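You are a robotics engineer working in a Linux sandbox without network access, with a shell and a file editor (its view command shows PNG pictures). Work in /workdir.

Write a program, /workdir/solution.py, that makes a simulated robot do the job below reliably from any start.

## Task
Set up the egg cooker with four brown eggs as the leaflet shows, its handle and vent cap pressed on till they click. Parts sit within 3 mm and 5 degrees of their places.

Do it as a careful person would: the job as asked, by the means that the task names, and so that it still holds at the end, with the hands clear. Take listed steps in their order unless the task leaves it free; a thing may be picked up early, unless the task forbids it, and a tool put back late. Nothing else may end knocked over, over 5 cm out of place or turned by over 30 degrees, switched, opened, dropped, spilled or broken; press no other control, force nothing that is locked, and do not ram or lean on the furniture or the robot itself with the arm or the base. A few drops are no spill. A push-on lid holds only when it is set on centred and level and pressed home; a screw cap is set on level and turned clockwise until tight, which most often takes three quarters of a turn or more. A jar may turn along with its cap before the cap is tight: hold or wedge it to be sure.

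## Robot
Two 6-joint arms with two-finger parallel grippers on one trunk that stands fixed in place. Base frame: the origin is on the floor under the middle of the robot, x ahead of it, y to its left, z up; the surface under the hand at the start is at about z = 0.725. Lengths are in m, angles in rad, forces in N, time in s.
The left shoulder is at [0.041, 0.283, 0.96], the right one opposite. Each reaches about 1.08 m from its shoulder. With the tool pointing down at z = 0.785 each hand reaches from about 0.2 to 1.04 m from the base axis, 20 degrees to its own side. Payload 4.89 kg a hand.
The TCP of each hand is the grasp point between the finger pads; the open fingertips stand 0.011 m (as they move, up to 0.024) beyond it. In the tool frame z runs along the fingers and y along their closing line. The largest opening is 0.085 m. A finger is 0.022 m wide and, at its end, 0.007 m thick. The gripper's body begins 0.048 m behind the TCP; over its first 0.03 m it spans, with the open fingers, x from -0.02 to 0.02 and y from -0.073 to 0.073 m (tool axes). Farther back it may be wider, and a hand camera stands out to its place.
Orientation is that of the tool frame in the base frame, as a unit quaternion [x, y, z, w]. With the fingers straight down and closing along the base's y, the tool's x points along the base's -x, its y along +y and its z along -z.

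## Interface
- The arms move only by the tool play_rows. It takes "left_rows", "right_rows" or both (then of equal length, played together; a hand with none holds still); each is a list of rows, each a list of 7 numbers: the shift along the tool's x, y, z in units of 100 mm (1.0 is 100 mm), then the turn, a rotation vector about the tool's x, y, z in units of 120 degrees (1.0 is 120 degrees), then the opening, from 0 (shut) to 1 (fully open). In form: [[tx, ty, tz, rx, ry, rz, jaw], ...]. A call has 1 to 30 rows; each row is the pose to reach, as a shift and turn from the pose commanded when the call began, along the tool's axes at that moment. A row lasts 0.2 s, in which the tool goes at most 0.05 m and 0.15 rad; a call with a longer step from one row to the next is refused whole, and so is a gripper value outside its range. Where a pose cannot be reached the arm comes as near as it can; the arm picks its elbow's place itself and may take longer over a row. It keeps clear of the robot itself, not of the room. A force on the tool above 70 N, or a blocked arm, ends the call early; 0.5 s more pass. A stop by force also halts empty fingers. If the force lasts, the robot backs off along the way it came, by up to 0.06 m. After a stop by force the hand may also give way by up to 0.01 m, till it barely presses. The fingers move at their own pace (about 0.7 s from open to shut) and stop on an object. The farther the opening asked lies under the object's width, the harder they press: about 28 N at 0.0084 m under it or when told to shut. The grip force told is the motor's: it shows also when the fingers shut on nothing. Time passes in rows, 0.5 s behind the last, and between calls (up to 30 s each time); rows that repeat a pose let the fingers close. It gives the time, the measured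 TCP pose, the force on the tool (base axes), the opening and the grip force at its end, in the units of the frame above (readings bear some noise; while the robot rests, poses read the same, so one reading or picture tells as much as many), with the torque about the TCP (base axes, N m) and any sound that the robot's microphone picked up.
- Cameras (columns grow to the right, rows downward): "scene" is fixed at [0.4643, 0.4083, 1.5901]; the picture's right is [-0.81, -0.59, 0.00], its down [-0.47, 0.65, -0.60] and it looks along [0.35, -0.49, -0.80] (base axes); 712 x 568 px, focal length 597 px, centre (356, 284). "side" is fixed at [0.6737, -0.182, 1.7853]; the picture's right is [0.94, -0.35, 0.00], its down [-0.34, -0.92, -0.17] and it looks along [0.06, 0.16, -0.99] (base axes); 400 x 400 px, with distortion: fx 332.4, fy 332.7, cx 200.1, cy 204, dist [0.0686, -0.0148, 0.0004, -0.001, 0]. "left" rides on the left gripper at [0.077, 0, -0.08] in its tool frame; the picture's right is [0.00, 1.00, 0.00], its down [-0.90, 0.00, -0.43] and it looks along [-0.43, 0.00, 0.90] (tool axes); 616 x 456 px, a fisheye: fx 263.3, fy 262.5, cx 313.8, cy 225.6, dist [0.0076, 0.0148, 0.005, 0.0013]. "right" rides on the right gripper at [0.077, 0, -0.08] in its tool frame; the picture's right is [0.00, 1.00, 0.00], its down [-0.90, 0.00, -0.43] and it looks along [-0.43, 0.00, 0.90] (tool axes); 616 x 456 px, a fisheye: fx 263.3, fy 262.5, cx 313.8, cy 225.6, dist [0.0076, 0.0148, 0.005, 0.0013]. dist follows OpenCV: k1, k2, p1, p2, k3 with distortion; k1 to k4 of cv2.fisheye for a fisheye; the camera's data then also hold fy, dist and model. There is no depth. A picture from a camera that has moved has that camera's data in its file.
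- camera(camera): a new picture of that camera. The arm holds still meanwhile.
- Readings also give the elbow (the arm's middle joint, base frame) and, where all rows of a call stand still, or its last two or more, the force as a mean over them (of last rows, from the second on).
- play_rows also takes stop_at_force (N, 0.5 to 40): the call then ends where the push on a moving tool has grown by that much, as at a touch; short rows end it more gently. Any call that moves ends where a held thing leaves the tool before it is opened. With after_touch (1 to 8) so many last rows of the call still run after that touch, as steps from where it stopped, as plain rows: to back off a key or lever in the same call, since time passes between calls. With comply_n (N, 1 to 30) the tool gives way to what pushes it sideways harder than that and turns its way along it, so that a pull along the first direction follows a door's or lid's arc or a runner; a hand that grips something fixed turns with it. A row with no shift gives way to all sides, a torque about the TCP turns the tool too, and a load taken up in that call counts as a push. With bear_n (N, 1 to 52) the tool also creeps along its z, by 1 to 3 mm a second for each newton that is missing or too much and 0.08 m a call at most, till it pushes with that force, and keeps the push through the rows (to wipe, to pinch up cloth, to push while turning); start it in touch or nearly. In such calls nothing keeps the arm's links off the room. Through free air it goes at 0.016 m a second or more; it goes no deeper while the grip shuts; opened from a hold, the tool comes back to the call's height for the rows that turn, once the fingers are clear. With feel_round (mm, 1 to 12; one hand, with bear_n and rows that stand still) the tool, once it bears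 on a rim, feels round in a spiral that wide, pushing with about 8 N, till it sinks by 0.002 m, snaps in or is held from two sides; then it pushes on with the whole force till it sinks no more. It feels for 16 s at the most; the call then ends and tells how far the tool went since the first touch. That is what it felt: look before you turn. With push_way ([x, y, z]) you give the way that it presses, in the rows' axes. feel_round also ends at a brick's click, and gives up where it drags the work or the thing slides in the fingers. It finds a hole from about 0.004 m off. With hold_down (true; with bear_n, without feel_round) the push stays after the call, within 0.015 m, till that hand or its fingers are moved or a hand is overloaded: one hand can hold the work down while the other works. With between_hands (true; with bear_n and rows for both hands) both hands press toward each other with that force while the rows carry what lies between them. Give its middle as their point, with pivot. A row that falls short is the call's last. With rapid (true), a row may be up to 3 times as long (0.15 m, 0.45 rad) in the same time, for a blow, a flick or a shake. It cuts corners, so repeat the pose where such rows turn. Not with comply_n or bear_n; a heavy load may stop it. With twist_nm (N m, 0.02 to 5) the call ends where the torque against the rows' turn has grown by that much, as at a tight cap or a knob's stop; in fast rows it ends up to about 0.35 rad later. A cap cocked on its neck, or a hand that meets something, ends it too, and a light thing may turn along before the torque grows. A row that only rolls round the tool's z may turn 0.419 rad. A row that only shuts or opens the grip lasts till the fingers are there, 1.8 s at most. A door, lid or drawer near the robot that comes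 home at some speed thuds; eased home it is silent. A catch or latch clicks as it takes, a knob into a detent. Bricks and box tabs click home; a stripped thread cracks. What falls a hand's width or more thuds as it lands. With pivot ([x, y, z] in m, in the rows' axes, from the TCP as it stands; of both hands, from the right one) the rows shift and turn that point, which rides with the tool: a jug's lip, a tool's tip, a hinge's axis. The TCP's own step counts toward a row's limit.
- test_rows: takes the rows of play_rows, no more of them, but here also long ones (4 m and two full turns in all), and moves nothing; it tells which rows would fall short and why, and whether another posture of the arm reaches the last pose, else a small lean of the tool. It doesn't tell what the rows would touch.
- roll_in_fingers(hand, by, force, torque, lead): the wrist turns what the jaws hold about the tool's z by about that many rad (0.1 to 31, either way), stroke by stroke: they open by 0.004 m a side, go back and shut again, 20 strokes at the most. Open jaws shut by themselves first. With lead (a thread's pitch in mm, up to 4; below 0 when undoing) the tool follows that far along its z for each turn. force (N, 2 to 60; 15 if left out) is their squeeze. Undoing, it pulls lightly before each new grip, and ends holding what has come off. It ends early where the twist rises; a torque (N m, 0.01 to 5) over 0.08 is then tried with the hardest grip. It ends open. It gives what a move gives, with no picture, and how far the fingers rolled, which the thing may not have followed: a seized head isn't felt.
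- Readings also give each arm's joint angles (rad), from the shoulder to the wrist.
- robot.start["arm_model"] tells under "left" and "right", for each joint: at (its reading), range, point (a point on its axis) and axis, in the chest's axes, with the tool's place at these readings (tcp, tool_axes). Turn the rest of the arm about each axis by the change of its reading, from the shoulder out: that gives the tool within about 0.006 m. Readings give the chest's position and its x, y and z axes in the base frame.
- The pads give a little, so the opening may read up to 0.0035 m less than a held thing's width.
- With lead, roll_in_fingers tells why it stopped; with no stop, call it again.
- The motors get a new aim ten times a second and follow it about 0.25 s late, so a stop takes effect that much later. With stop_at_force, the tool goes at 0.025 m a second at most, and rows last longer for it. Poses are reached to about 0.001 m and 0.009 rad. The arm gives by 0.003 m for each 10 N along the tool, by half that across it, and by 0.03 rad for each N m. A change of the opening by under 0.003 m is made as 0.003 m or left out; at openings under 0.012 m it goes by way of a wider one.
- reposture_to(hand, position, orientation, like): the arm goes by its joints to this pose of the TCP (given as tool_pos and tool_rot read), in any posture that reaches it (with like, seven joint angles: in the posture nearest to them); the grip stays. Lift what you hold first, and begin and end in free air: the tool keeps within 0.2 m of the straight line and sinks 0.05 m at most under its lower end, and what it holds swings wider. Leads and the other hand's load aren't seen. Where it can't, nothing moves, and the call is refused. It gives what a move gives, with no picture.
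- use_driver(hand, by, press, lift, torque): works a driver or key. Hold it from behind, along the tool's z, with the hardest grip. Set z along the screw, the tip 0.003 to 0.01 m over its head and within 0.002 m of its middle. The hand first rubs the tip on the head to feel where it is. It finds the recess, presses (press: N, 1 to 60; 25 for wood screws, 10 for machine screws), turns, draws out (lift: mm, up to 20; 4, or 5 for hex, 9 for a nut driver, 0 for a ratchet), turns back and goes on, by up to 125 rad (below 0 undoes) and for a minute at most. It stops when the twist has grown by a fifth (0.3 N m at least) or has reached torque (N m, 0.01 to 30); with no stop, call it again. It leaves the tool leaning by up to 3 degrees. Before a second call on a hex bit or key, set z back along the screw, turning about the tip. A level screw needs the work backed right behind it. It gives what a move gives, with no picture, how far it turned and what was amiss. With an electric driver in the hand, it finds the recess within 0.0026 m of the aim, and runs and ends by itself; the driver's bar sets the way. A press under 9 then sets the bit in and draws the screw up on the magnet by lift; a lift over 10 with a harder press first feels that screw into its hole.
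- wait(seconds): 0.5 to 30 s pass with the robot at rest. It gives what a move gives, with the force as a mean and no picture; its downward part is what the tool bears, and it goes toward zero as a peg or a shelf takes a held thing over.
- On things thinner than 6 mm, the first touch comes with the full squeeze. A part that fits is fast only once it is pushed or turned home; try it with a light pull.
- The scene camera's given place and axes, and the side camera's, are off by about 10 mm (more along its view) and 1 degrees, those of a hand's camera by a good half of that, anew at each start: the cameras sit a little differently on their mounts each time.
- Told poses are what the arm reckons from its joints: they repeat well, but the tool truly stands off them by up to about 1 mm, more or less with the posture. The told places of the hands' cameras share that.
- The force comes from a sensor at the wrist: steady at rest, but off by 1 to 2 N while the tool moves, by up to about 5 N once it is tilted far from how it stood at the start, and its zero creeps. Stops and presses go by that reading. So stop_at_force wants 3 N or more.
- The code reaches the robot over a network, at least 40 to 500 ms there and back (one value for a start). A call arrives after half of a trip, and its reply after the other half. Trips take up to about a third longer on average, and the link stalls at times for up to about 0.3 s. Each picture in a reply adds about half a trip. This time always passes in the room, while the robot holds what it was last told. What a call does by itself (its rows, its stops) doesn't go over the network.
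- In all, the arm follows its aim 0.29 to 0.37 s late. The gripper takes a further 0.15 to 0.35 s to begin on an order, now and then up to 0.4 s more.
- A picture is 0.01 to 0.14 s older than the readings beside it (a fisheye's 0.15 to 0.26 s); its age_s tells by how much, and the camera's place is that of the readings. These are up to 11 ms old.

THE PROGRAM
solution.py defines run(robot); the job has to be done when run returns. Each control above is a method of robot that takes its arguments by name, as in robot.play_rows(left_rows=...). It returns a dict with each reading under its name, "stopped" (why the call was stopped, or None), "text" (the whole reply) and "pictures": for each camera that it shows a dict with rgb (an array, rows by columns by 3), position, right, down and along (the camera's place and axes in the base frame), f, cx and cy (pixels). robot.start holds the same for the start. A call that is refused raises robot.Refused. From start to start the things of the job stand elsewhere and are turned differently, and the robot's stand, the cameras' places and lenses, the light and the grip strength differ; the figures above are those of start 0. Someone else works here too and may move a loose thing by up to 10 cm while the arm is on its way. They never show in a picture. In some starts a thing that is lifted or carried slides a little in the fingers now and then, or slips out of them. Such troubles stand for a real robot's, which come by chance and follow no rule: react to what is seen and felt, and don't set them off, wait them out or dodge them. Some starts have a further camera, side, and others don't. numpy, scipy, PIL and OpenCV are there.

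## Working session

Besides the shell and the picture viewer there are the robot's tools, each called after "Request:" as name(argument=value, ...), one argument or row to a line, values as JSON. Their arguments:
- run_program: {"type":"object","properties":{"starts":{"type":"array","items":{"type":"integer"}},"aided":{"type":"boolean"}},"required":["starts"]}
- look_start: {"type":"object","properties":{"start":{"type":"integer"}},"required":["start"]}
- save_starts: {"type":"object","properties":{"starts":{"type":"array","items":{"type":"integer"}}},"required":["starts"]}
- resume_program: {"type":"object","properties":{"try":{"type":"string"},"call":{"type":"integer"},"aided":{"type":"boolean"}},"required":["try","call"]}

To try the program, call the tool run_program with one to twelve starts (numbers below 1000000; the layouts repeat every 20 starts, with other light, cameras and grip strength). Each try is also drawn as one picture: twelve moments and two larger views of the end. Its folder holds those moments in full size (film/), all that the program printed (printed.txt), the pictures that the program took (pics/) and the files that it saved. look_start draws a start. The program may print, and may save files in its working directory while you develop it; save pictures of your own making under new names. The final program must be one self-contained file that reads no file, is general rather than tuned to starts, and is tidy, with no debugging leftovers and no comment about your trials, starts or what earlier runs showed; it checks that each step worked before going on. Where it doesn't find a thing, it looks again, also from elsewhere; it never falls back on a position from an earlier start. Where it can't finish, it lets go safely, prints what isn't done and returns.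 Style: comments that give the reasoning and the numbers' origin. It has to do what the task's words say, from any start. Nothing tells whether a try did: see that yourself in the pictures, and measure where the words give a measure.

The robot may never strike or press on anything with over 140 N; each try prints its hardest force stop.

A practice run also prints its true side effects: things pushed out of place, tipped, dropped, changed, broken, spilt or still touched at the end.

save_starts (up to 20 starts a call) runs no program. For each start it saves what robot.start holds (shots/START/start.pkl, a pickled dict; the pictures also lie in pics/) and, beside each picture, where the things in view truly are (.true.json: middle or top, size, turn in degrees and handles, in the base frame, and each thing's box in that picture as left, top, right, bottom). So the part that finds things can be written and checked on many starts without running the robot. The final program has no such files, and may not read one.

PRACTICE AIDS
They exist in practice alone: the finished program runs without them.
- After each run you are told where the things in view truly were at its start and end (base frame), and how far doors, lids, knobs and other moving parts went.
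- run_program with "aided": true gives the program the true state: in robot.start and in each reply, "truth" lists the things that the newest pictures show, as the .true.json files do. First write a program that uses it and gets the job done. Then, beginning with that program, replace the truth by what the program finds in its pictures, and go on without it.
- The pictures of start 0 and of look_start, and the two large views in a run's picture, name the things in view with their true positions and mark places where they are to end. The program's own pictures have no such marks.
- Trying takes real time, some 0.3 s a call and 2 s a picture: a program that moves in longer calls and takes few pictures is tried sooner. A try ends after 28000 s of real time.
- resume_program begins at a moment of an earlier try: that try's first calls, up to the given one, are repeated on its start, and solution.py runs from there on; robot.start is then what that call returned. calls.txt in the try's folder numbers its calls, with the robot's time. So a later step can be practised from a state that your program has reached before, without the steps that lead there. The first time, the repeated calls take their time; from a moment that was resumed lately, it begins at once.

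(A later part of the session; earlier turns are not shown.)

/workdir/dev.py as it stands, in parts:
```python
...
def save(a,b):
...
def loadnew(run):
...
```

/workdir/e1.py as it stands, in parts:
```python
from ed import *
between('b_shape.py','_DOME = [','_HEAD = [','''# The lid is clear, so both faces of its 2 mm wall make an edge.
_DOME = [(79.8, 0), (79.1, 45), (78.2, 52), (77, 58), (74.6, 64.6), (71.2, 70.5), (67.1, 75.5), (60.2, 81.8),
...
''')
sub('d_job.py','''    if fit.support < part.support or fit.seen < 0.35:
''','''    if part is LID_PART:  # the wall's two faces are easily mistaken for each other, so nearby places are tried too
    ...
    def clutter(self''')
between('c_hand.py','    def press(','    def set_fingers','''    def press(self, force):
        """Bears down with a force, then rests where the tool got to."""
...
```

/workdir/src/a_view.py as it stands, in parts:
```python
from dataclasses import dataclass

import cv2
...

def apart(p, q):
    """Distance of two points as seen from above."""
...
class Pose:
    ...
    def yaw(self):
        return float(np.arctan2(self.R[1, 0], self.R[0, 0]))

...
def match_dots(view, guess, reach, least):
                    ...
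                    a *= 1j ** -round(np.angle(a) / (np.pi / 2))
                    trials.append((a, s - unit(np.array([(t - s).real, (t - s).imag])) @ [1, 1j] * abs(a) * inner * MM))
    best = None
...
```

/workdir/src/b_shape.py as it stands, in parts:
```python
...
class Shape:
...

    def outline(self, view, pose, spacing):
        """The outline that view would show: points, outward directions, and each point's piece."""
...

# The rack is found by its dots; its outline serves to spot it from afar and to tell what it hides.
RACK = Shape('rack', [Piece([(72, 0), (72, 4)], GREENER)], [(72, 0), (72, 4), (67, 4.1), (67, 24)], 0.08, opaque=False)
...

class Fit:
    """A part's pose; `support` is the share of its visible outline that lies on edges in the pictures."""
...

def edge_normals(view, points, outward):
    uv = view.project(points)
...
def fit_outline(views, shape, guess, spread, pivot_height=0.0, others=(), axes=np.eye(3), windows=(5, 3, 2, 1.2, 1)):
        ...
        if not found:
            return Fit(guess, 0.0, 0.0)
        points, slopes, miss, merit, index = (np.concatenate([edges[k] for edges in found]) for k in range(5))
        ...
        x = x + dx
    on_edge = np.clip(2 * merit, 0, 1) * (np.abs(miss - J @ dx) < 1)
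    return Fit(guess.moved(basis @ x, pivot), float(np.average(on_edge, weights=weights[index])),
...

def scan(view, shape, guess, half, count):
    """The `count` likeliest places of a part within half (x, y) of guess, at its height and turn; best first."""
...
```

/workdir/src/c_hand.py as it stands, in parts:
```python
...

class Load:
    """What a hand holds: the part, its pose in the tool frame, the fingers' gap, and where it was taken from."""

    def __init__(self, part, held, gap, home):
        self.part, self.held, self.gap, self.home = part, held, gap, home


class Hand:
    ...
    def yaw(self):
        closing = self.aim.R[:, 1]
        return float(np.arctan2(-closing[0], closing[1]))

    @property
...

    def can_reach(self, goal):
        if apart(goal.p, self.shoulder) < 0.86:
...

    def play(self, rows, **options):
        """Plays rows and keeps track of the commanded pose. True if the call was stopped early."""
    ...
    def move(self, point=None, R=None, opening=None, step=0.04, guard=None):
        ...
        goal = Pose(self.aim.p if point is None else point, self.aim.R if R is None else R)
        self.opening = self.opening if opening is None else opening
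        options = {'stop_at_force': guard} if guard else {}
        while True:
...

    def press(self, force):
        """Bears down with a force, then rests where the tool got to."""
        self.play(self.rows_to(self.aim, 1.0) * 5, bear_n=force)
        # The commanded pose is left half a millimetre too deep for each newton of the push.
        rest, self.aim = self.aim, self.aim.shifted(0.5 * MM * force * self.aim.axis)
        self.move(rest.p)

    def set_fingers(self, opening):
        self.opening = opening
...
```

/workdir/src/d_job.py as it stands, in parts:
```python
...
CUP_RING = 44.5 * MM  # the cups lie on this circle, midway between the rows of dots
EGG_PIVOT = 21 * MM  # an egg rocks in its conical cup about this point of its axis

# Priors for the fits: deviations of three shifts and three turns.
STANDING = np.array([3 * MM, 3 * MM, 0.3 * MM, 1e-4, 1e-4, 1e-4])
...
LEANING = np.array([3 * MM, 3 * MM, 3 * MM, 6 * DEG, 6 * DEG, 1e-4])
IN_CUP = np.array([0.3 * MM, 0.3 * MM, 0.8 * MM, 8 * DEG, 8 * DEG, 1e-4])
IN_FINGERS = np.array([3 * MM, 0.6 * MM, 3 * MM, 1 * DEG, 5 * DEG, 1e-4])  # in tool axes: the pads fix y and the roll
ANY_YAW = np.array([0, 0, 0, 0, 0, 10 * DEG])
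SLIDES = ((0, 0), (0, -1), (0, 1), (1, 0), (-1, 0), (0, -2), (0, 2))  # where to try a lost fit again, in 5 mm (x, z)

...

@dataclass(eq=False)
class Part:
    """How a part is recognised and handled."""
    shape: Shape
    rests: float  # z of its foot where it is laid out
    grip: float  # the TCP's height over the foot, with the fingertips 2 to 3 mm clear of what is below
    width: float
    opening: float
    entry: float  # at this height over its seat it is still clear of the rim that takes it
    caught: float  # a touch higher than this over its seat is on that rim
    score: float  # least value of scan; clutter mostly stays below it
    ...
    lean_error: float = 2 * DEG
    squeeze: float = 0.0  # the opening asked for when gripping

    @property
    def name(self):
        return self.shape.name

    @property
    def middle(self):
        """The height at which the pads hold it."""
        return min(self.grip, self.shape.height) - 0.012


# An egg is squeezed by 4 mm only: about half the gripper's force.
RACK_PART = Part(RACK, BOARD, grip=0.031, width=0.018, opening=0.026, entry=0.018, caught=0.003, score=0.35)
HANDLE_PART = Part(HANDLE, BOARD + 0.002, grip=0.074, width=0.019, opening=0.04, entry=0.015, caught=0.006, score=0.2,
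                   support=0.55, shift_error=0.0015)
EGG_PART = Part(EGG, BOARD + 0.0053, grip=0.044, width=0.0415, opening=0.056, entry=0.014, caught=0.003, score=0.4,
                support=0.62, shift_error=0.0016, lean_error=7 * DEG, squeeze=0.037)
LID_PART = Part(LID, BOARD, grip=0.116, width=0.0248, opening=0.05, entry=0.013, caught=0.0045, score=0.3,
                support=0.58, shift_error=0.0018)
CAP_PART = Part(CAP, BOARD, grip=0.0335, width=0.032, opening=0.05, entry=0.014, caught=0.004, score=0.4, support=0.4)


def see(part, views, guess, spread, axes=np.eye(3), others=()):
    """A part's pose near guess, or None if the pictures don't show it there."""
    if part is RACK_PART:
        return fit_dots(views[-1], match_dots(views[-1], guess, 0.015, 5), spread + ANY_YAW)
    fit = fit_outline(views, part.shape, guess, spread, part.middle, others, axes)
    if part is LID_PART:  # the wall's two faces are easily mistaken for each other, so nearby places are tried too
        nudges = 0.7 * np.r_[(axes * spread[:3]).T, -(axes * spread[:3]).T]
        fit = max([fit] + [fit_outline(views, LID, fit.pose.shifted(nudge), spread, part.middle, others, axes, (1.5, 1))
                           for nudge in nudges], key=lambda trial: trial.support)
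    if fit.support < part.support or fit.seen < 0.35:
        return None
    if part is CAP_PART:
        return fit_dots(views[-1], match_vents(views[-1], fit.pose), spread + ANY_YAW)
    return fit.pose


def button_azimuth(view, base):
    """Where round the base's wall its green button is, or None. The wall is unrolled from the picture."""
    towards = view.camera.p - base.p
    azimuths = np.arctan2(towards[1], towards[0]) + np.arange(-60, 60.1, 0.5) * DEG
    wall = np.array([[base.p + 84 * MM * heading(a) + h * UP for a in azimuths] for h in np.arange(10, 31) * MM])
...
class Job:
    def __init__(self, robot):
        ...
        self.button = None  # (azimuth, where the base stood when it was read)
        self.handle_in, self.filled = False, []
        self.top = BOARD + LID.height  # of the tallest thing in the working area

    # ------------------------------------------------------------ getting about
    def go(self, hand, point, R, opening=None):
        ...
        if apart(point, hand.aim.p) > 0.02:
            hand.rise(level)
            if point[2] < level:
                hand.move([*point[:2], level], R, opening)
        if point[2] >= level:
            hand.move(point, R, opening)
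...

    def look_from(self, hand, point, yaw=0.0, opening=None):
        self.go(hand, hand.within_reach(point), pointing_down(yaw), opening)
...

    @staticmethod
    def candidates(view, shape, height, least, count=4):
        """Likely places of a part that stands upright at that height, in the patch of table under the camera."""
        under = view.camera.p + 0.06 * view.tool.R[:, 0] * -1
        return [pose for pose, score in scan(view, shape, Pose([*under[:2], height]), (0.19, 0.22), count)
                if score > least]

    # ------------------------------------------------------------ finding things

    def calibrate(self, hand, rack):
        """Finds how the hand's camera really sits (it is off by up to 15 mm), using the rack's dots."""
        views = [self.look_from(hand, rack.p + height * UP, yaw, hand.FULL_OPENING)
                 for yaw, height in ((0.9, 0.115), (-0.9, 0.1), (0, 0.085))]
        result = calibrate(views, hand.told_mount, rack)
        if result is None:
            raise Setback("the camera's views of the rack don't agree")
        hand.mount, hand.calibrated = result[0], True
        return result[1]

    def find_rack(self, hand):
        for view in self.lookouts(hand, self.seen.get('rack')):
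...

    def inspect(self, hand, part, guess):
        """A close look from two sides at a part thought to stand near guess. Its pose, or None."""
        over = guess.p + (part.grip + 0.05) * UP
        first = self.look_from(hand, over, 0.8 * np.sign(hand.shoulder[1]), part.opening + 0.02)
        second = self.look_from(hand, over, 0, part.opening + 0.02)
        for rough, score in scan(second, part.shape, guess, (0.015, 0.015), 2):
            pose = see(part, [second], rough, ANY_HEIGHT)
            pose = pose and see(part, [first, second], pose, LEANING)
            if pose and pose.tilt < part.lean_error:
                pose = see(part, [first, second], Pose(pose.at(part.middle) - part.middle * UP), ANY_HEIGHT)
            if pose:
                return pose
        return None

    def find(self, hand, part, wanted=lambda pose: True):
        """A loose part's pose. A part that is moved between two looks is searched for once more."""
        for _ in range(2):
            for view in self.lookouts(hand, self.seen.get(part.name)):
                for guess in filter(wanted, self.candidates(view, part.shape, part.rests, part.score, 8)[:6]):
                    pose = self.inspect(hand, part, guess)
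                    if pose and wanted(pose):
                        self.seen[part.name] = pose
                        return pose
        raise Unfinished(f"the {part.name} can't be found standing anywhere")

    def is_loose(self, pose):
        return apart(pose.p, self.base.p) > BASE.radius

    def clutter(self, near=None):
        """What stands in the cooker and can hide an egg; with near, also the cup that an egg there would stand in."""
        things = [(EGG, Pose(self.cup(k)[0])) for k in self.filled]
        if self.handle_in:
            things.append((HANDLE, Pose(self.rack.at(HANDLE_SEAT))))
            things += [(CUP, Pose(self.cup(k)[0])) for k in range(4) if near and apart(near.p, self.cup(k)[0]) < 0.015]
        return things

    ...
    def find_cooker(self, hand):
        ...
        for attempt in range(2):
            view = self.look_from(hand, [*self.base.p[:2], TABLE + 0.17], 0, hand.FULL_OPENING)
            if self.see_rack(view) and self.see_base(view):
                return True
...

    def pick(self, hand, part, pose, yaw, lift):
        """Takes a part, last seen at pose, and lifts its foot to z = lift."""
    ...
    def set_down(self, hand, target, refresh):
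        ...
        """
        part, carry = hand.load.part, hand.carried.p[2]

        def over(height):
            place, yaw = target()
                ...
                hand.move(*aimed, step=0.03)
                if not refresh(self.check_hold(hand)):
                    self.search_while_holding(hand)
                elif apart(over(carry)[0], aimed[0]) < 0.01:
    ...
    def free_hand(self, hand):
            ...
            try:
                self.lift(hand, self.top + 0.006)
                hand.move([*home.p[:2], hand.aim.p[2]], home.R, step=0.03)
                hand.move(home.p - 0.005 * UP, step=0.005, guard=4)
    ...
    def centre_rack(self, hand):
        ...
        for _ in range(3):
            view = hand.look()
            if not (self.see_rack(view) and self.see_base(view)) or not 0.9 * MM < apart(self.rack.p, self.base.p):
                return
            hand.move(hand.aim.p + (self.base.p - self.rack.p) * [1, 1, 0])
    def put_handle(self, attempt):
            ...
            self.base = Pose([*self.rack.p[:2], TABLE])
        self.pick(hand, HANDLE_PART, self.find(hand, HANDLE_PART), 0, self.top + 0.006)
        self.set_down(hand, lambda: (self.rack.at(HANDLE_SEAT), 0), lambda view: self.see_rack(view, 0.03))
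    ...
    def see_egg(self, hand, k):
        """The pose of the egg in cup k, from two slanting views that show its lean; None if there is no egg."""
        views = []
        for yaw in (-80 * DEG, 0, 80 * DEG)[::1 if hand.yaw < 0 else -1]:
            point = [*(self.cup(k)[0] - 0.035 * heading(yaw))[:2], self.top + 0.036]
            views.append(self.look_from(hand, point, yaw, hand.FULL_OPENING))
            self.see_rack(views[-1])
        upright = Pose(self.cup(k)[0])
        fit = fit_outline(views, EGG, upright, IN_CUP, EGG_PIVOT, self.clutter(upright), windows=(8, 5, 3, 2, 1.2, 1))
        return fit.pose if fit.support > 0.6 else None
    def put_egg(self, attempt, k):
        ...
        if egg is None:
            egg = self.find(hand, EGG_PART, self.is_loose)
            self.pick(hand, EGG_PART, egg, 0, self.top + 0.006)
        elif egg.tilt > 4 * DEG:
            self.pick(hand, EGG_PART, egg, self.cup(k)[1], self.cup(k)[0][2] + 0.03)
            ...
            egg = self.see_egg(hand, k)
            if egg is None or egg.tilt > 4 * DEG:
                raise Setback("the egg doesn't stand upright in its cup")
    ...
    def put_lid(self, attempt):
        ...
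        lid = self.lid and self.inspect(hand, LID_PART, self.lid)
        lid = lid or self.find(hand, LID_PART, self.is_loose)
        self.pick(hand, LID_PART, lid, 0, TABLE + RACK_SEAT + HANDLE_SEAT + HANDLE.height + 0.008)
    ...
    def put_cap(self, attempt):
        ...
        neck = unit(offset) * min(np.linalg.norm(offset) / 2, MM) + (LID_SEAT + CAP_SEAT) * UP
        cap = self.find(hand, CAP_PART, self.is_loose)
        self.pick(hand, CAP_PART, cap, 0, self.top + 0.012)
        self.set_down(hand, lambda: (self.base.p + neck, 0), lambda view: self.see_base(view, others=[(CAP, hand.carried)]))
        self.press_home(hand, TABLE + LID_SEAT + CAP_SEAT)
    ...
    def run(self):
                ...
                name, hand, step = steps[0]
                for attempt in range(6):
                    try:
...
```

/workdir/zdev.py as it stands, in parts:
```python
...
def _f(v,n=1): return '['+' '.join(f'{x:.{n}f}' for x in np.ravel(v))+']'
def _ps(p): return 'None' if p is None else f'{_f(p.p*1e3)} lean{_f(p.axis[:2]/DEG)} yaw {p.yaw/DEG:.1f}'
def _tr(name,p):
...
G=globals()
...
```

```bash
cd /workdir; cp -r src src_016; cat > e2.py <<'E'
from ed import *
# ---- view
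sub('a_view.py','''def apart(p, q):''','''def bearing(v):
    return float(np.arctan2(v[1], v[0]))


def apart(p, q):''')
sub('a_view.py','''        return float(np.arctan2(self.R[1, 0], self.R[0, 0]))''','''        return bearing(self.R[:, 0])''')
sub('a_view.py','''                    trials.append((a, s - unit(np.array([(t - s).real, (t - s).imag])) @ [1, 1j] * abs(a) * inner * MM))''',
'''                    trials.append((a, s - (t - s) * inner / (outer - inner)))''')
# ---- shapes
sub('b_shape.py','''    def outline(self, view, pose, spacing):''','''    def distance(self, pose, points):
        """How far each point is from the part."""
        q = pose.inverse()(points)
        outside = np.maximum(np.hypot(q[:, :1], q[:, 1:2]) - self.radii, 0)
        return np.hypot(outside, q[:, 2:] - self.levels).min(1)

    def lowest(self, pose):
        """The z of the part's lowest point."""
        return pose.p[2] + np.min(self.levels * np.cos(pose.tilt) - self.radii * np.sin(pose.tilt))

    def outline(self, view, pose, spacing):''')
between('b_shape.py','_HEAD = ','# The rack is found','''_STEM, _HEAD = [(5.5, 0), (5.5, 9.9)], [(16, 10.3), (16, 20.8), (13.1, 24)]
CAP = Shape('cap', [Piece(_HEAD, GREENER), Piece([(13.1, 24)], LIGHTER, 0.4), Piece(_STEM)], _STEM + _HEAD, 0.05)

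''')
between('b_shape.py','class Fit:','def edge_normals','''@dataclass
class Fit:
    """A part's pose, and how well the pictures bear it out."""
    pose: Pose
    seen: float = 0.0  # the share of its outline that is in sight
    support: float = 0.0  # the share of that which lies within 1 px of an edge
    closeness: float = 0.0  # the like, but graded by the miss: it tells which of two postures fits better


''')
sub('b_shape.py','return Fit(guess, 0.0, 0.0)','return Fit(guess)')
between('b_shape.py','    on_edge = ','def scan','''    on_edge, miss = np.clip(2 * merit, 0, 1), np.abs(miss - J @ dx)
    return Fit(guess.moved(basis @ x, pivot), np.mean([edges[5] for edges in found]),
               np.average(on_edge * (miss < 1), weights=weights[index]),
               np.average(on_edge / (1 + (miss / 0.5) ** 2), weights=weights[index]))


''')
# ---- hand
sub('c_hand.py','''class Load:
    """What a hand holds: the part, its pose in the tool frame, the fingers' gap, and where it was taken from."""

    def __init__(self, part, held, gap, home):
        self.part, self.held, self.gap, self.home = part, held, gap, home
''','''def tool_yaw(R):
    return wrap(bearing(R[:, 1]) - np.pi / 2)


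def hand_spheres(tool, opening):
    """Middles and radii of spheres that enclose fingers, gripper, camera and wrist."""
    half, tip = opening / 2 / MM, finger_reach(opening) / MM
    spheres = [(0, side * y, z, r) for side in (1, -1) for y, z, r in
               ((half + 4, tip - 9, 11), (half + 9, tip - 35, 17), (50, -62, 26))]
    spheres = np.array(spheres + [(77, 0, -80, 22), (0, 0, -85, 42), (0, 0, -145, 50), (0, 0, -215, 75)]) * MM
    return tool(spheres[:, :3]), spheres[:, 3]


@dataclass
class Load:
    """What a hand holds."""
    part: 'Part'
    held: Pose  # in the tool frame
    gap: float
    home: Pose  # where it was taken from

    @property
    def lean(self):
        """The lean that the hand needs to stand the part upright."""
        return float(np.arctan2(-self.held.axis[0], -self.held.axis[2]))
''')
sub('c_hand.py','''        closing = self.aim.R[:, 1]
        return float(np.arctan2(-closing[0], closing[1]))
''','''        return tool_yaw(self.aim.R)
''')
between('c_hand.py','    def can_reach','    def play','''    def halfway(self, goal):
        """The wrist can't turn through the back, so a big turn goes by way of this upright pose."""
        return Pose(self.aim.p, pointing_down((self.yaw + tool_yaw(goal.R)) / 2))

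    def can_reach(self, *goals):
        rows = [self.rows_to(goal, 4.0)[-1] for goal in (self.halfway(goals[0]), *goals)]
        return 'every row is in reach' in self.robot.test_rows(**{self.side + '_rows': rows})['text']

''')
sub('c_hand.py','''        self.opening = self.opening if opening is None else opening
        options''','''        if abs(tool_yaw(goal.R) - self.yaw) > 2:
            self.move(R=self.halfway(goal).R)
        self.opening = self.opening if opening is None else opening
        options''')
between('c_hand.py','    def press','    def set_fingers','''    def press(self, force):
        """Bears straight down with a force, then rests where the tool got to."""
        self.play(self.rows_to(self.aim, 1.0) * 5, bear_n=force, push_way=[*map(float, -UP @ self.aim.R)])
        # The commanded pose is left half a millimetre too deep for each newton of the push.
        rest, self.aim = self.aim, self.aim.shifted(-0.5 * MM * force * UP)
        self.move(rest.p)

''')
# ---- job
f='d_job.py'
sub(f,'''EGG_PIVOT = 21 * MM  # an egg rocks in its conical cup about this point of its axis
''','''EGG_PIVOT = 21 * MM  # an egg rocks in its conical cup about this point of its axis
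TOPPLED = 30 * DEG  # a part that leans more than this has fallen over
''')
sub(f,'''IN_CUP = np.array([0.3 * MM, 0.3 * MM, 0.8 * MM''','''LYING = np.array([4 * MM, 4 * MM, 8 * MM, 12 * DEG, 12 * DEG, 12 * DEG])
IN_CUP = np.array([0.5 * MM, 0.5 * MM, 0.8 * MM''')
sub(f,'''    width: float
''','''    middle: float  # the height over its foot at which the pads hold it
    width: float
''')
between(f,'''    squeeze: float = 0.0''','def button_azimuth','''    squeeze: float = 0.0  # the opening asked for when gripping
    falls: tuple = ()  # the tilts, in degrees, at which it comes to rest when it has fallen over

    @property
    def name(self):
        return self.shape.name

    def resting(self, point, tilt, towards=0.0):
        """Its pose on a board with its middle over point, when its top leans by tilt towards an azimuth."""
        R = turn(tilt * heading(towards + np.pi / 2))
        pose = Pose([*point[:2], 0] - self.middle * R[:, 2], R)
        return pose.shifted(((BOARD if tilt else self.rests) - self.shape.lowest(pose)) * UP)

    def fallen(self, point, ways):
        """Its poses when it has fallen over there, in so many directions."""
        return [self.resting(point, tilt * DEG, 2 * np.pi * k / ways)
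                for tilt in self.falls for k in range(1 if tilt == 180 else ways)]

    def grasp_point(self, pose, R):
        """Where the TCP goes to take it with the tool turned by R."""
        if pose.tilt < TOPPLED:
            return pose.at(self.grip - 0.012) - 0.012 * R[:, 2]
        # The pads' last 22 mm square goes round its middle, but the lower corner stays 2 mm over the ground.
        pads = pose.at(self.middle)
        pads[2] = max(pads[2], self.shape.lowest(pose) + 0.011 * (abs(R[2, 0]) + abs(R[2, 2])) + 0.002)
        return pads - (finger_reach(self.width) - 0.011) * R[:, 2]


RACK_PART = Part(RACK, BOARD, grip=0.031, middle=0.012, width=0.018, opening=0.026, entry=0.018, caught=0.003,
                 score=0.35)
HANDLE_PART = Part(HANDLE, BOARD + 0.002, grip=0.074, middle=0.06, width=0.019, opening=0.04, entry=0.015,
                   caught=0.006, score=0.2, support=0.55, shift_error=0.0015, falls=(87,))
# An egg is squeezed by 4 mm only: about half the gripper's force.
EGG_PART = Part(EGG, BOARD + 0.0053, grip=0.044, middle=0.035, width=0.0415, opening=0.056, entry=0.014, caught=0.003,
                score=0.4, support=0.62, shift_error=0.0016, lean_error=7 * DEG, squeeze=0.037, falls=(84,))
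LID_PART = Part(LID, BOARD, grip=0.116, middle=0.094, width=0.0248, opening=0.05, entry=0.013, caught=0.0045,
                score=0.3, support=0.58, shift_error=0.0018)
CAP_PART = Part(CAP, BOARD, grip=0.0335, middle=0.015, width=0.032, opening=0.05, entry=0.014, caught=0.004,
                score=0.4, support=0.4, falls=(44, 90, 180))


def see(part, views, guess, spread, axes=np.eye(3), others=()):
    """A part's pose near guess, or None if the pictures don't show it there."""
    if part is RACK_PART:
        return fit_dots(views[-1], match_dots(views[-1], guess, 0.015, 5), spread + ANY_YAW)
    fit = fit_outline(views, part.shape, guess, spread, part.middle, others, axes)
    if part is LID_PART:  # the wall's two faces are easily mistaken for each other, so nearby places are tried too
        nudges = 0.7 * np.r_[(axes * spread[:3]).T, -(axes * spread[:3]).T]
        fit = max([fit] + [fit_outline(views, LID, fit.pose.shifted(nudge), spread, part.middle, others, axes, (1.5, 1))
                           for nudge in nudges], key=lambda trial: trial.support)
    if fit.support < part.support or fit.seen < 0.35:
        return None
    if part is CAP_PART:  # its vents place it best; where they don't show, the outline has to be a clear one
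        by_vents = fit_dots(views[-1], match_vents(views[-1], fit.pose), spread + ANY_YAW)
        return by_vents or (fit.pose if fit.support > 0.65 else None)
    return fit.pose


def see_standing(part, views, guess):
    """The fit of a part that stands, perhaps leaning a little, within 15 mm of guess; or None."""
    for rough, _ in scan(views[-1], part.shape, guess, (0.015, 0.015), 2):
        pose = see(part, views[-1:], rough, ANY_HEIGHT)
        pose = pose and see(part, views, pose, LEANING)
        if pose and pose.tilt < part.lean_error:
            pose = see(part, views, Pose(pose.at(part.middle) - part.middle * UP), ANY_HEIGHT)
        # Upside down the cap has much the same outline, but shows no vents.
        if pose and (part is not CAP_PART or match_vents(views[-1], pose)):
            return replace(fit_outline(views, part.shape, pose, STANDING, windows=(1,)), pose=pose)
    return None


def see_fallen(part, views, point):
    """The best fit of a part that has fallen over within 45 mm of point, or None."""
    found = [scan(views[1], part.shape, guess, (0.045, 0.045), 1)[0] for guess in part.fallen(point, 24)]
    fits = []
    for rough, _ in sorted(found, key=lambda hit: -hit[1])[:8]:
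        # The two ends look much alike, so each likely pose is also tried end for end.
        flipped = rough.moved(np.r_[0, 0, 0, np.pi * UP], rough.at(part.middle if part is CAP_PART else EGG.height / 2))
        for start in [rough] if part is HANDLE_PART else [rough, flipped]:
            pose = fit_outline(views[1:2], part.shape, start, LYING / 2, part.middle, windows=(5, 3)).pose
            fits.append(fit_outline(views, part.shape, pose, LYING, part.middle, windows=(6, 4, 2, 1.2, 1)))
    fits = [fit for fit in fits if fit.support > 0.55 and fit.seen > 0.35 and fit.pose.tilt > TOPPLED]
    return max(fits, key=lambda fit: fit.closeness, default=None)


def clearest_spot(view, middle):
    """The spot within 0.1 m of middle whose surroundings, 0.1 m across, show the fewest edges."""
    ticks = np.arange(-0.15, 0.15, 2 * MM)
    grid = np.stack([*np.meshgrid(ticks, ticks), np.zeros((len(ticks),) * 2)], -1) + [*middle[:2], BOARD]
    flat = cv2.GaussianBlur(sample(view.log, view.project(grid)), (0, 0), 1)
    edges = np.where(view.sees(grid), np.sum(np.square(np.gradient(flat, axis=(0, 1))), (0, 3)), 0.01)
    edges = ndimage.uniform_filter(edges, 50)[25:-25, 25:-25]
    return grid[25:-25, 25:-25].reshape(-1, 3)[np.argmin(edges)]


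''')
sub('a_view.py','from dataclasses import dataclass\n','from dataclasses import dataclass, replace\n')
sub(f,'''    towards = view.camera.p - base.p
    azimuths = np.arctan2(towards[1], towards[0]) + np.arange''','''    azimuths = bearing(view.camera.p - base.p) + np.arange''')
sub(f,'''        self.handle_in, self.filled = False, []
''','''        self.handle_in, self.filled = False, []
        self.misses = 0  # failed tries at taking a fallen part
''')
sub(f,'''            hand.rise(level)
            if point[2] < level:''','''            hand.rise(level)
            if hand.aim.axis[2] > -0.9:  # a leaning hand's camera may hang lower than its fingers
                hand.move(R=pointing_down(hand.yaw))
            if point[2] < level:''')
sub(f,'''    def look_from(self''','''    def clearance(self, tool, opening):
        """The least distance between a hand in that pose and the tall things whose places are known."""
        lid = self.lid or self.seen.get('lid')
        things = [(BASE, self.base)] + self.clutter() + [(LID, lid)] * (lid is not None)
        middles, radii = hand_spheres(tool, opening)
        return min((shape.distance(pose, middles) - radii).min() for shape, pose in things)

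    def look_from(self''')
between(f,'''    @staticmethod
    def candidates''','''    # ------------------------------------------------------------ finding things''','''    @staticmethod
    def under(view):
        """The middle of the patch of table that a picture shows well."""
        return view.camera.p - 0.06 * view.tool.R[:, 0]

    def candidates(self, view, shape, height, least, count=4):
        """Likely places of a part that stands upright at that height."""
        hits = scan(view, shape, Pose([*self.under(view)[:2], height]), PATCH, count)
        return [pose for pose, score in hits if score > least]

    def fallen_candidates(self, view, part):
        """Likely poses of a part that has fallen over, no two at the same place."""
        hits = [hit for guess in part.fallen(self.under(view), 16) for hit in scan(view, part.shape, guess, PATCH, 6)]
        poses = []
        for pose, score in sorted(hits, key=lambda hit: -hit[1]):
            if score > part.score and all(apart(pose.at(part.middle), p.at(part.middle)) > 0.03 for p in poses):
                poses.append(pose)
        return poses

''')
sub(f,'''TOPPLED = 30''','''PATCH = (0.19, 0.22)  # half the size of the patch of table that is searched in one picture
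TOPPLED = 30''')
between(f,'    def inspect(','    def is_loose','''    def inspect(self, hand, part, guess):
        """A close look from several sides at a part thought to be near guess. Its pose, or None."""
        point, opening = guess.at(part.middle), part.opening + 0.02
        upright = guess if guess.tilt < TOPPLED else part.resting(point, 0)

        def look(yaw):
            tool = Pose(upright.p + (part.grip + 0.05) * UP, pointing_down(yaw))
            while self.clearance(tool, opening) < 0.005:
                tool = tool.shifted(0.01 * UP)
            return self.look_from(hand, tool.p, yaw, opening)

        aside = 0.8 * np.sign(hand.shoulder[1])
        views = [look(aside), look(0)]
        fits = [see_standing(part, views, upright)]
        if part.falls and (fits[0] is None or fits[0].support < 0.75):
            fits.append(see_fallen(part, views + [look(-aside)], point))
        best = max(filter(None, fits), key=lambda fit: fit.closeness, default=None)
        return best and best.pose

    def find(self, hand, part):
        """The pose of a part that is outside the cooker. The second search takes in parts that have fallen over."""
        for thorough in (False, True):
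            for view in self.lookouts(hand, self.seen.get(part.name)):
                guesses = list(filter(self.is_loose, self.candidates(view, part.shape, part.rests, part.score, 8)))[:4]
                if thorough:
                    guesses = list(filter(self.is_loose, self.fallen_candidates(view, part)))[:2] + guesses
                for guess in guesses:
                    pose = self.inspect(hand, part, guess)
                    # A fallen egg waits till last: then the tray is empty, and its cup faces the robot.
                    if pose and self.is_loose(pose) and (thorough or part is not EGG_PART or pose.tilt < TOPPLED):
                        self.seen[part.name] = pose
                        return pose
        raise Unfinished(f"the {part.name} can't be found")

''')
sub(f,'''        return apart(pose.p, self.base.p) > BASE.radius''','''        return apart(pose.at(0.015), self.base.p) > BASE.radius''')
sub(f,'''[*self.base.p[:2], TABLE + 0.17], 0, hand.FULL_OPENING)
            if self.see_rack(view) and''','''[*self.base.p[:2], max(TABLE + 0.17, self.top + 0.036)], 0, hand.FULL_OPENING)
            if self.see_rack(view) and''')
between(f,'    def pick(','''    @staticmethod
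    def grip''','''    def take(self, hand, part, lift):
        """Finds a loose part and lifts it to z = lift, held so that the hand can stand it upright."""
        for _ in range(4):
            pose = self.find(hand, part)
            if pose.tilt < TOPPLED:
                return self.pick(hand, part, pose, 0, lift)
            print(f'The {part.name} has fallen over.')
            self.find_cooker(hand)
            spot = self.survey(hand)
            self.pick_fallen(hand, part, pose, lift + LEANING_ROOM)
            if -TOPPLED < hand.load.lean < 62 * DEG:  # leaning farther, the wrist would meet the table
                return hand.move(R=pointing_down(hand.yaw / 2))
            self.lay_down(hand, spot)
        raise Setback(f"the {part.name} can't be stood upright")

    def survey(self, hand):
        """Looks over the hand's side of the table. Notes where the lid stands, and gives a free spot."""
        middle = hand.shoulder * [1, 0.7, 0] + [0.7, 0, TABLE + 0.27]
        view = self.look_from(hand, middle + [0.03, 0, 0], 0, hand.FULL_OPENING)
        for lid in filter(self.is_loose, self.candidates(view, LID, BOARD, LID_PART.score, 1)):
            self.seen['lid'] = lid
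        return clearest_spot(view, middle)

    def pick(self, hand, part, pose, yaw, lift):
        """Takes a standing part, last seen at pose, and lifts its foot to z = lift."""
        axis = pose.axis if pose.tilt > 1.2 * DEG else UP
        for lean in np.arange(0, 25, 8) * DEG:  # leaning the fingers outward gains reach
            R = swing(UP, axis) @ pointing_down(yaw, lean)
            if hand.can_reach(Pose([*pose.p[:2], lift + part.grip], R)):
                break
        else:
            raise Unfinished(f'the {part.name} is out of reach')
        self.close_in(hand, part, pose, R)
        hand.move(hand.aim.p + 0.02 * axis, step=0.005)  # straight out of its holder first
        self.lift(hand, lift)

    def pick_fallen(self, hand, part, pose, lift):
        """Takes a fallen part across its axis, with the hand leaning towards its top as far as there is room."""
        ways = [bearing(pose.axis)] if pose.tilt < 160 * DEG else AROUND
        turns = [pointing_down(way, -lean * DEG) for lean in (45, 30, 15, 0) for way in ways]
        grasps = [Pose(part.grasp_point(pose, R), R) for R in turns + [pointing_down(ways[0] + np.pi)]]
        grasps = [grasp for grasp in grasps if hand.can_reach(Pose([*grasp.p[:2], lift + 0.03], grasp.R), grasp)]
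        if not grasps:
            raise Unfinished(f'the {part.name} is out of reach')
        grasps.sort(key=lambda grasp: -min(self.clearance(grasp, part.opening), 0.003))
        self.misses += 1  # what has failed once is not tried again at once
        self.close_in(hand, part, pose, grasps[(self.misses - 1) % len(grasps)].R)
        self.misses = 0
        self.lift(hand, lift)

    def lay_down(self, hand, spot):
        """Lays a fallen part on a free spot, as near upright as it will lie, and turned so that it is easy to take."""
        load, part = hand.load, hand.load.part
        # Leaning by more than 52 degrees, the camera would meet the table.
        tilt = next(fall * DEG for fall in part.falls + (180,) if abs(load.lean) - fall * DEG < 52 * DEG)
        for way in AROUND:
            R = pointing_down(way + np.pi * (load.lean < 0), load.lean - np.sign(load.lean) * tilt)
            pose = part.resting(spot, tilt, way)
            place = Pose(pose.p - R @ load.held.p, R)
            over = Pose([*place.p[:2], hand.aim.p[2]], R)
            regrasp = Pose(place.p, pointing_down(way, -45 * DEG))
            if (min(self.clearance(tool, part.opening) for tool in (place, regrasp)) > 0.01
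                    and hand.can_reach(over, place, regrasp, Pose(over.p, regrasp.R))):
                break
        else:
            raise Setback(f'there is no room to turn the {part.name}')
        hand.move(over.p, R, step=0.03)
        if hand.move(place.p + 0.012 * UP, step=0.01, guard=4) or not hand.move(place.p - 0.014 * UP, step=0.002, guard=3.5):
            raise Setback(f"the {part.name} didn't come down on the table")
        self.seen[part.name] = hand.carried
        self.release(hand, 0.04)

    def close_in(self, hand, part, pose, R):
        """Brings the open fingers round a part and grips it."""
        standing = pose.tilt < TOPPLED
        self.go(hand, part.grasp_point(pose, R) - 0.036 * R[:, 2], R, part.opening)
        # The part may be moved at any time, so it is checked from just before it and again with the fingers round it.
        for first in (True, False):
            again = see(part, [hand.look()], pose, STANDING + (not standing) * ANY_YAW / 5, others=self.clutter(pose))
            if again is None or apart(again.p, pose.p) > 5 * MM:
                raise Setback(f'the {part.name} is no longer where it was seen')
            pose = self.seen[part.name] = again
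            point = part.grasp_point(pose, R)
            if (first or apart(point, hand.tool.p) > 1.5 * MM) and hand.move(point, step=0.005, guard=4):
                # Beside a fallen part a fingertip may well meet the ground or a board's edge just short of the goal.
                if standing or np.linalg.norm(point - hand.tool.p) > 6 * MM:
                    raise Setback(f'a finger touched something beside the {part.name}')
                hand.move(hand.aim.p + 2 * MM * UP)
                break
        self.grip(hand, part, pose)

''')
sub(f,'''SLIDES = ''','''AROUND = np.array([0, 60, -60, 120, -120]) * DEG  # directions to choose from, the handiest first
LEANING_ROOM = 0.04  # a leaning hand's camera hangs up to this much lower than its load
SLIDES = ''')
sub(f,'''        part, carry = hand.load.part, hand.carried.p[2]
''','''        part, carry = hand.load.part, hand.carried.p[2]
        blind = hand.load.lean > 20 * DEG  # a leaning hand may not see the place; it has been looked at just before
''')
sub(f,'''                if not refresh(self.check_hold(hand)):
                    self.search''','''                if not refresh(self.check_hold(hand)) and not blind:
                    self.search''')
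sub(f,'''                self.lift(hand, self.top + 0.006)
                hand.move([*home''','''                self.lift(hand, self.top + 0.006 + LEANING_ROOM * (hand.load.home.tilt > TOPPLED))
                hand.move([*home''')
sub(f,'''        self.pick(hand, HANDLE_PART, self.find(hand, HANDLE_PART), 0, self.top + 0.006)''','''        self.take(hand, HANDLE_PART, self.top + 0.006)''')
sub(f,'''        views = []
        for yaw in (-80''','''        views, places = [], []
        for yaw in (-80''')
sub(f,'''            self.see_rack(views[-1])
        upright = Pose(self.cup(k)[0])''','''            self.see_rack(views[-1])
            places.append(self.cup(k)[0])
        upright = Pose(np.mean(places, 0))  # 1 mm of error in the cup's place would read as 4 degrees of lean''')
sub(f,"from two slanting views","from three slanting views")
sub(f,'''            egg = self.find(hand, EGG_PART, self.is_loose)
            self.pick(hand, EGG_PART, egg, 0, self.top + 0.006)
        elif egg.tilt > 4 * DEG:''','''            self.take(hand, EGG_PART, self.top + 0.006)
        elif egg.tilt > 3.5 * DEG:''')
sub(f,"if egg is None or egg.tilt > 4 * DEG:","if egg is None or egg.tilt > 3.5 * DEG:")
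sub(f,"self.find(hand, LID_PART, self.is_loose)","self.find(hand, LID_PART)")
sub(f,'''        cap = self.find(hand, CAP_PART, self.is_loose)
        self.pick(hand, CAP_PART, cap, 0, self.top + 0.012)
''','''        self.take(hand, CAP_PART, self.top + 0.012)
''')
sub(f,'''        view = hand.look()
        self.see_base(view)
        cap = see''','''        view = self.look_from(hand, [*self.base.p[:2], self.top + 0.05])
        self.see_base(view)
        cap = see''')
sub(f,"for attempt in range(6):","for attempt in range(8):")
E
python3 e2.py
python3 - <<'E'
s=open('/workdir/zdev.py').read()
s=s.replace("""_wrap(G,'fit_outline',lambda r,v,s,g,*a,**k:_P('    fit',s.name,[w.n for w in v],f'sup {r.support:.2f} seen {r.seen:.2f}',_ps(r.pose),_tr(s.name,r.pose)))""",
"""_wrap(G,'fit_outline',lambda r,v,s,g,*a,**k:_S.get('quiet') or _P('    fit',s.name,[w.n for w in v],f'sup {r.support:.2f} seen {r.seen:.2f}',_ps(r.pose),_tr(s.name,r.pose)))
def _q(*a,**k): _S['quiet']=True
def _sf(r,part,v,p): _S['quiet']=False; _P('  FALLEN',part.name,[w.n for w in v],r and (f'sup {r.support:.2f} close {r.closeness:.2f} '+_ps(r.pose)+_tr(part.name,r.pose)))
_wrap(G,'see_fallen',_sf,_q)
def _fc(r,j,v,part): _S['quiet']=False; _P('  FCAND',v.n,*[_f(p.at(part.middle)[:2]*1e3,0) for p in r[:5]])
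_wrap(Job,'fallen_candidates',_fc,_q)
_wrap(G,'clearest_spot',lambda r,v,m:_P('  SPOT',v.n,_f(r*1e3,0)))
_wrap(Hand,'can_reach',lambda r,h,*g:r or _P('    noreach',_f(g[-1].p*1e3,0),f'yaw {tool_yaw(g[-1].R)/DEG:.0f} lean {180-g[-1].tilt/DEG:.0f}'))
_wrap(Job,'close_in',lambda r,j,h,part,pose,R:_P('  GRIPPED',part.name,f'lean {h.load.lean/DEG:.0f}'),lambda j,h,part,pose,R:_P('  CLOSE_IN',part.name,f'yaw {tool_yaw(R)/DEG:.0f} lean {180-Pose(UP,R).tilt/DEG:.0f}',f'clear {j.clearance(Pose(part.grasp_point(pose,R),R),part.opening)*1e3:.0f}'))""")
s=s.replace("lambda r,v,s,*a:_P('    scan'","lambda r,v,s,*a:_S.get('quiet') or _P('    scan'")
s=s.replace("""f'{_f(p.p*1e3)} lean{_f(p.axis[:2]/DEG)} yaw {p.yaw/DEG:.1f}'""","""f'{_f(p.p*1e3)} lean{_f(p.axis[:2]/DEG)} yaw {p.yaw/DEG:.1f}' if p.tilt<0.3 else f'{_f(p.p*1e3)} tilt {p.tilt/DEG:.1f} to {bearing(p.axis)/DEG:.1f}'""")
open('/workdir/zdev.py','w').write(s)
E
./mk.sh zdev.py
cat > t30.py <<'E'
exec(open('dev.py').read())
exec(open('t16.py').read().split('\n',1)[1].split("if __name__")[0])
ims=[]
for r,ids,part,name in (('016_start38',(89,90,92),CAP_PART,'steam vent cap'),('016_start41',(94,95,93),CAP_PART,'steam vent cap'),('012_start18',(112,113,111),CAP_PART,'steam vent cap'),('012_start16',(127,128,132),CAP_PART,'steam vent cap'),('014_start31',(104,105,107),CAP_PART,'steam vent cap'),('012_start6',(117,118,119),EGG_PART,'brown egg')):
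    V=loadnew('runs/'+r); vs=[V[i] for i in ids]; t=tr(vs[1].e,name,np.array([.79,-.3,.75]) if part is EGG_PART else None); t0=time.time()
    f=see_fallen(part,vs,np.array(t['centre'])+[.01,.01,0]); s=see_standing(part,vs[:2],part.resting(t['centre'],0))
    print(r,t['tilt'],f and (round(f.pose.tilt/DEG),(f.pose.at(part.shape.height/2)-t['centre'])*1e3,round(f.support,2),round(f.closeness,2)),s and (s.support,s.closeness),round(time.time()-t0,1))
    if f: ims+=[crop(v,part.shape,f.pose,S=200) for v in vs[:2]]
save('v/a.png',mont(ims,6))
E
python3 t30.py
```

```text
1545 solution.py
016_start38 44 (44, array([-0.23, -0.08,  0.24]), np.float64(0.82), np.float64(0.62)) None 6.4
016_start41 180 (34, array([ 1.16,  0.77, -4.64]), np.float64(0.68), np.float64(0.47)) None 6.8
012_start18 44 (45, array([-0.42, -0.63,  0.23]), np.float64(0.87), np.float64(0.72)) None 6.5
012_start16 180 (179, array([ 1.99,  0.82, -1.34]), np.float64(0.81), np.float64(0.67)) None 6.3
014_start31 180 (178, array([-0.01, -0.24, -0.81]), np.float64(0.89), np.float64(0.69)) None 6.8
012_start6 78 (78, array([-0.09, -0.19,  1.06]), np.float64(0.98), np.float64(0.88)) None 3.2
```

View /workdir/v/a.png

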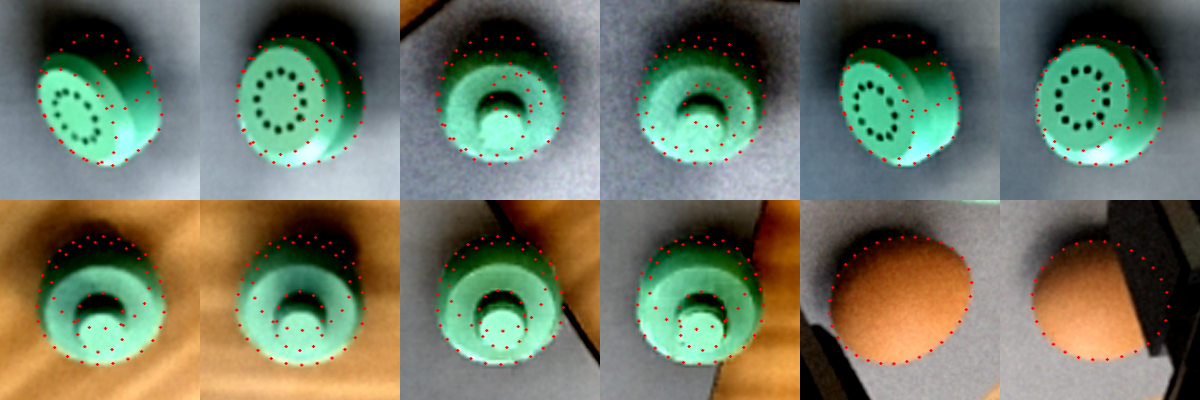

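```bash
cd /workdir; cat > e3.py <<'E'
from ed import *
f='d_job.py'
between(f,'''    def fallen(self''','''    def grasp_point''','''    def fallen(self, point, tilt, ways):
        """Its poses when it has fallen over there to one of its tilts, in so many directions."""
        return [self.resting(point, tilt * DEG, 2 * np.pi * k / ways) for k in range(1 if tilt == 180 else ways)]

''')
between(f,'''    found = [scan(views[1]''','''    fits = [fit for fit''','''    fits = []
    for tilt in part.falls:
        hits = [scan(views[1], part.shape, guess, (0.045, 0.045), 1)[0] for guess in part.fallen(point, tilt, 24)]
        best = np.argsort([-score for _, score in hits])[:3]
        for k in np.union1d(best, (best + 12) % len(hits)):  # the two ends look much alike, so both ways are tried
            pose = fit_outline(views[1:2], part.shape, hits[k][0], LYING / 2, part.middle, windows=(5, 3)).pose
            fits.append(fit_outline(views, part.shape, pose, LYING, part.middle, windows=(6, 4, 2, 1.2, 1)))
''')
sub(f,'''        hits = [hit for guess in part.fallen(self.under(view), 16) for hit in scan(view, part.shape, guess, PATCH, 6)]
''','''        guesses = [guess for tilt in part.falls for guess in part.fallen(self.under(view), tilt, 16)]
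        hits = [hit for guess in guesses for hit in scan(view, part.shape, guess, PATCH, 6)]
''')
E
python3 e3.py; python3 t30.py
cat > zdrop.py <<'E'

# ======== experiment: let a part fall on purpose, to try the ways back
_sd=Job.set_down; _done=set()
def _sd2(j,h,target,refresh):
    n=h.load.part.name
    g=np.random.default_rng(int(abs(j.left.robot.start['left_tool_pos'][0]*1e4+j.left.robot.start['right_tool_pos'][1]*1e5))+len(n)+7*ord(n[0]))
    if n in _DROP and n not in _done and (n!='egg' or len(j.filled)>=int(g.integers(0,4))):
        _done.add(n); p=h.aim.p; way=(j.base.p-p)*[1,1,0]; L=np.linalg.norm(way)
        q=p+unit(way)*g.uniform(0.25,1)*(L-0.13)+[g.uniform(-0.01,0.03),0,0]
        if n=='egg': q[2]-=0.03
        h.move(q,pointing_down(g.uniform(-1.5,1.5),g.uniform(-0.5,0.5)),step=0.03); _P('DROP',n,_f(q*1e3,0))
        h.let_go(h.load.part.opening); h.move(R=pointing_down())
        raise Setback('dropped on purpose')
    return _sd(j,h,target,refresh)
Job.set_down=_sd2
_DROP=('handle','egg','cap')
E
./mk.sh zdev.py zdrop.py
```

```text
016_start38 44 (44, array([-0.19, -0.11,  0.18]), np.float64(0.83), np.float64(0.61)) None 5.8
016_start41 180 (178, array([-0.47,  0.04,  1.35]), np.float64(0.72), np.float64(0.54)) None 5.9
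012_start18 44 (45, array([-0.42, -0.63,  0.23]), np.float64(0.87), np.float64(0.72)) None 5.7
012_start16 180 (179, array([ 2.  ,  0.83, -1.37]), np.float64(0.82), np.float64(0.67)) None 5.5
014_start31 180 (178, array([-0.01, -0.24, -0.81]), np.float64(0.89), np.float64(0.69)) None 7.1
012_start6 78 (78, array([ 0.01, -0.2 ,  1.03]), np.float64(0.99), np.float64(0.87)) None 2.6
1560 solution.py
```

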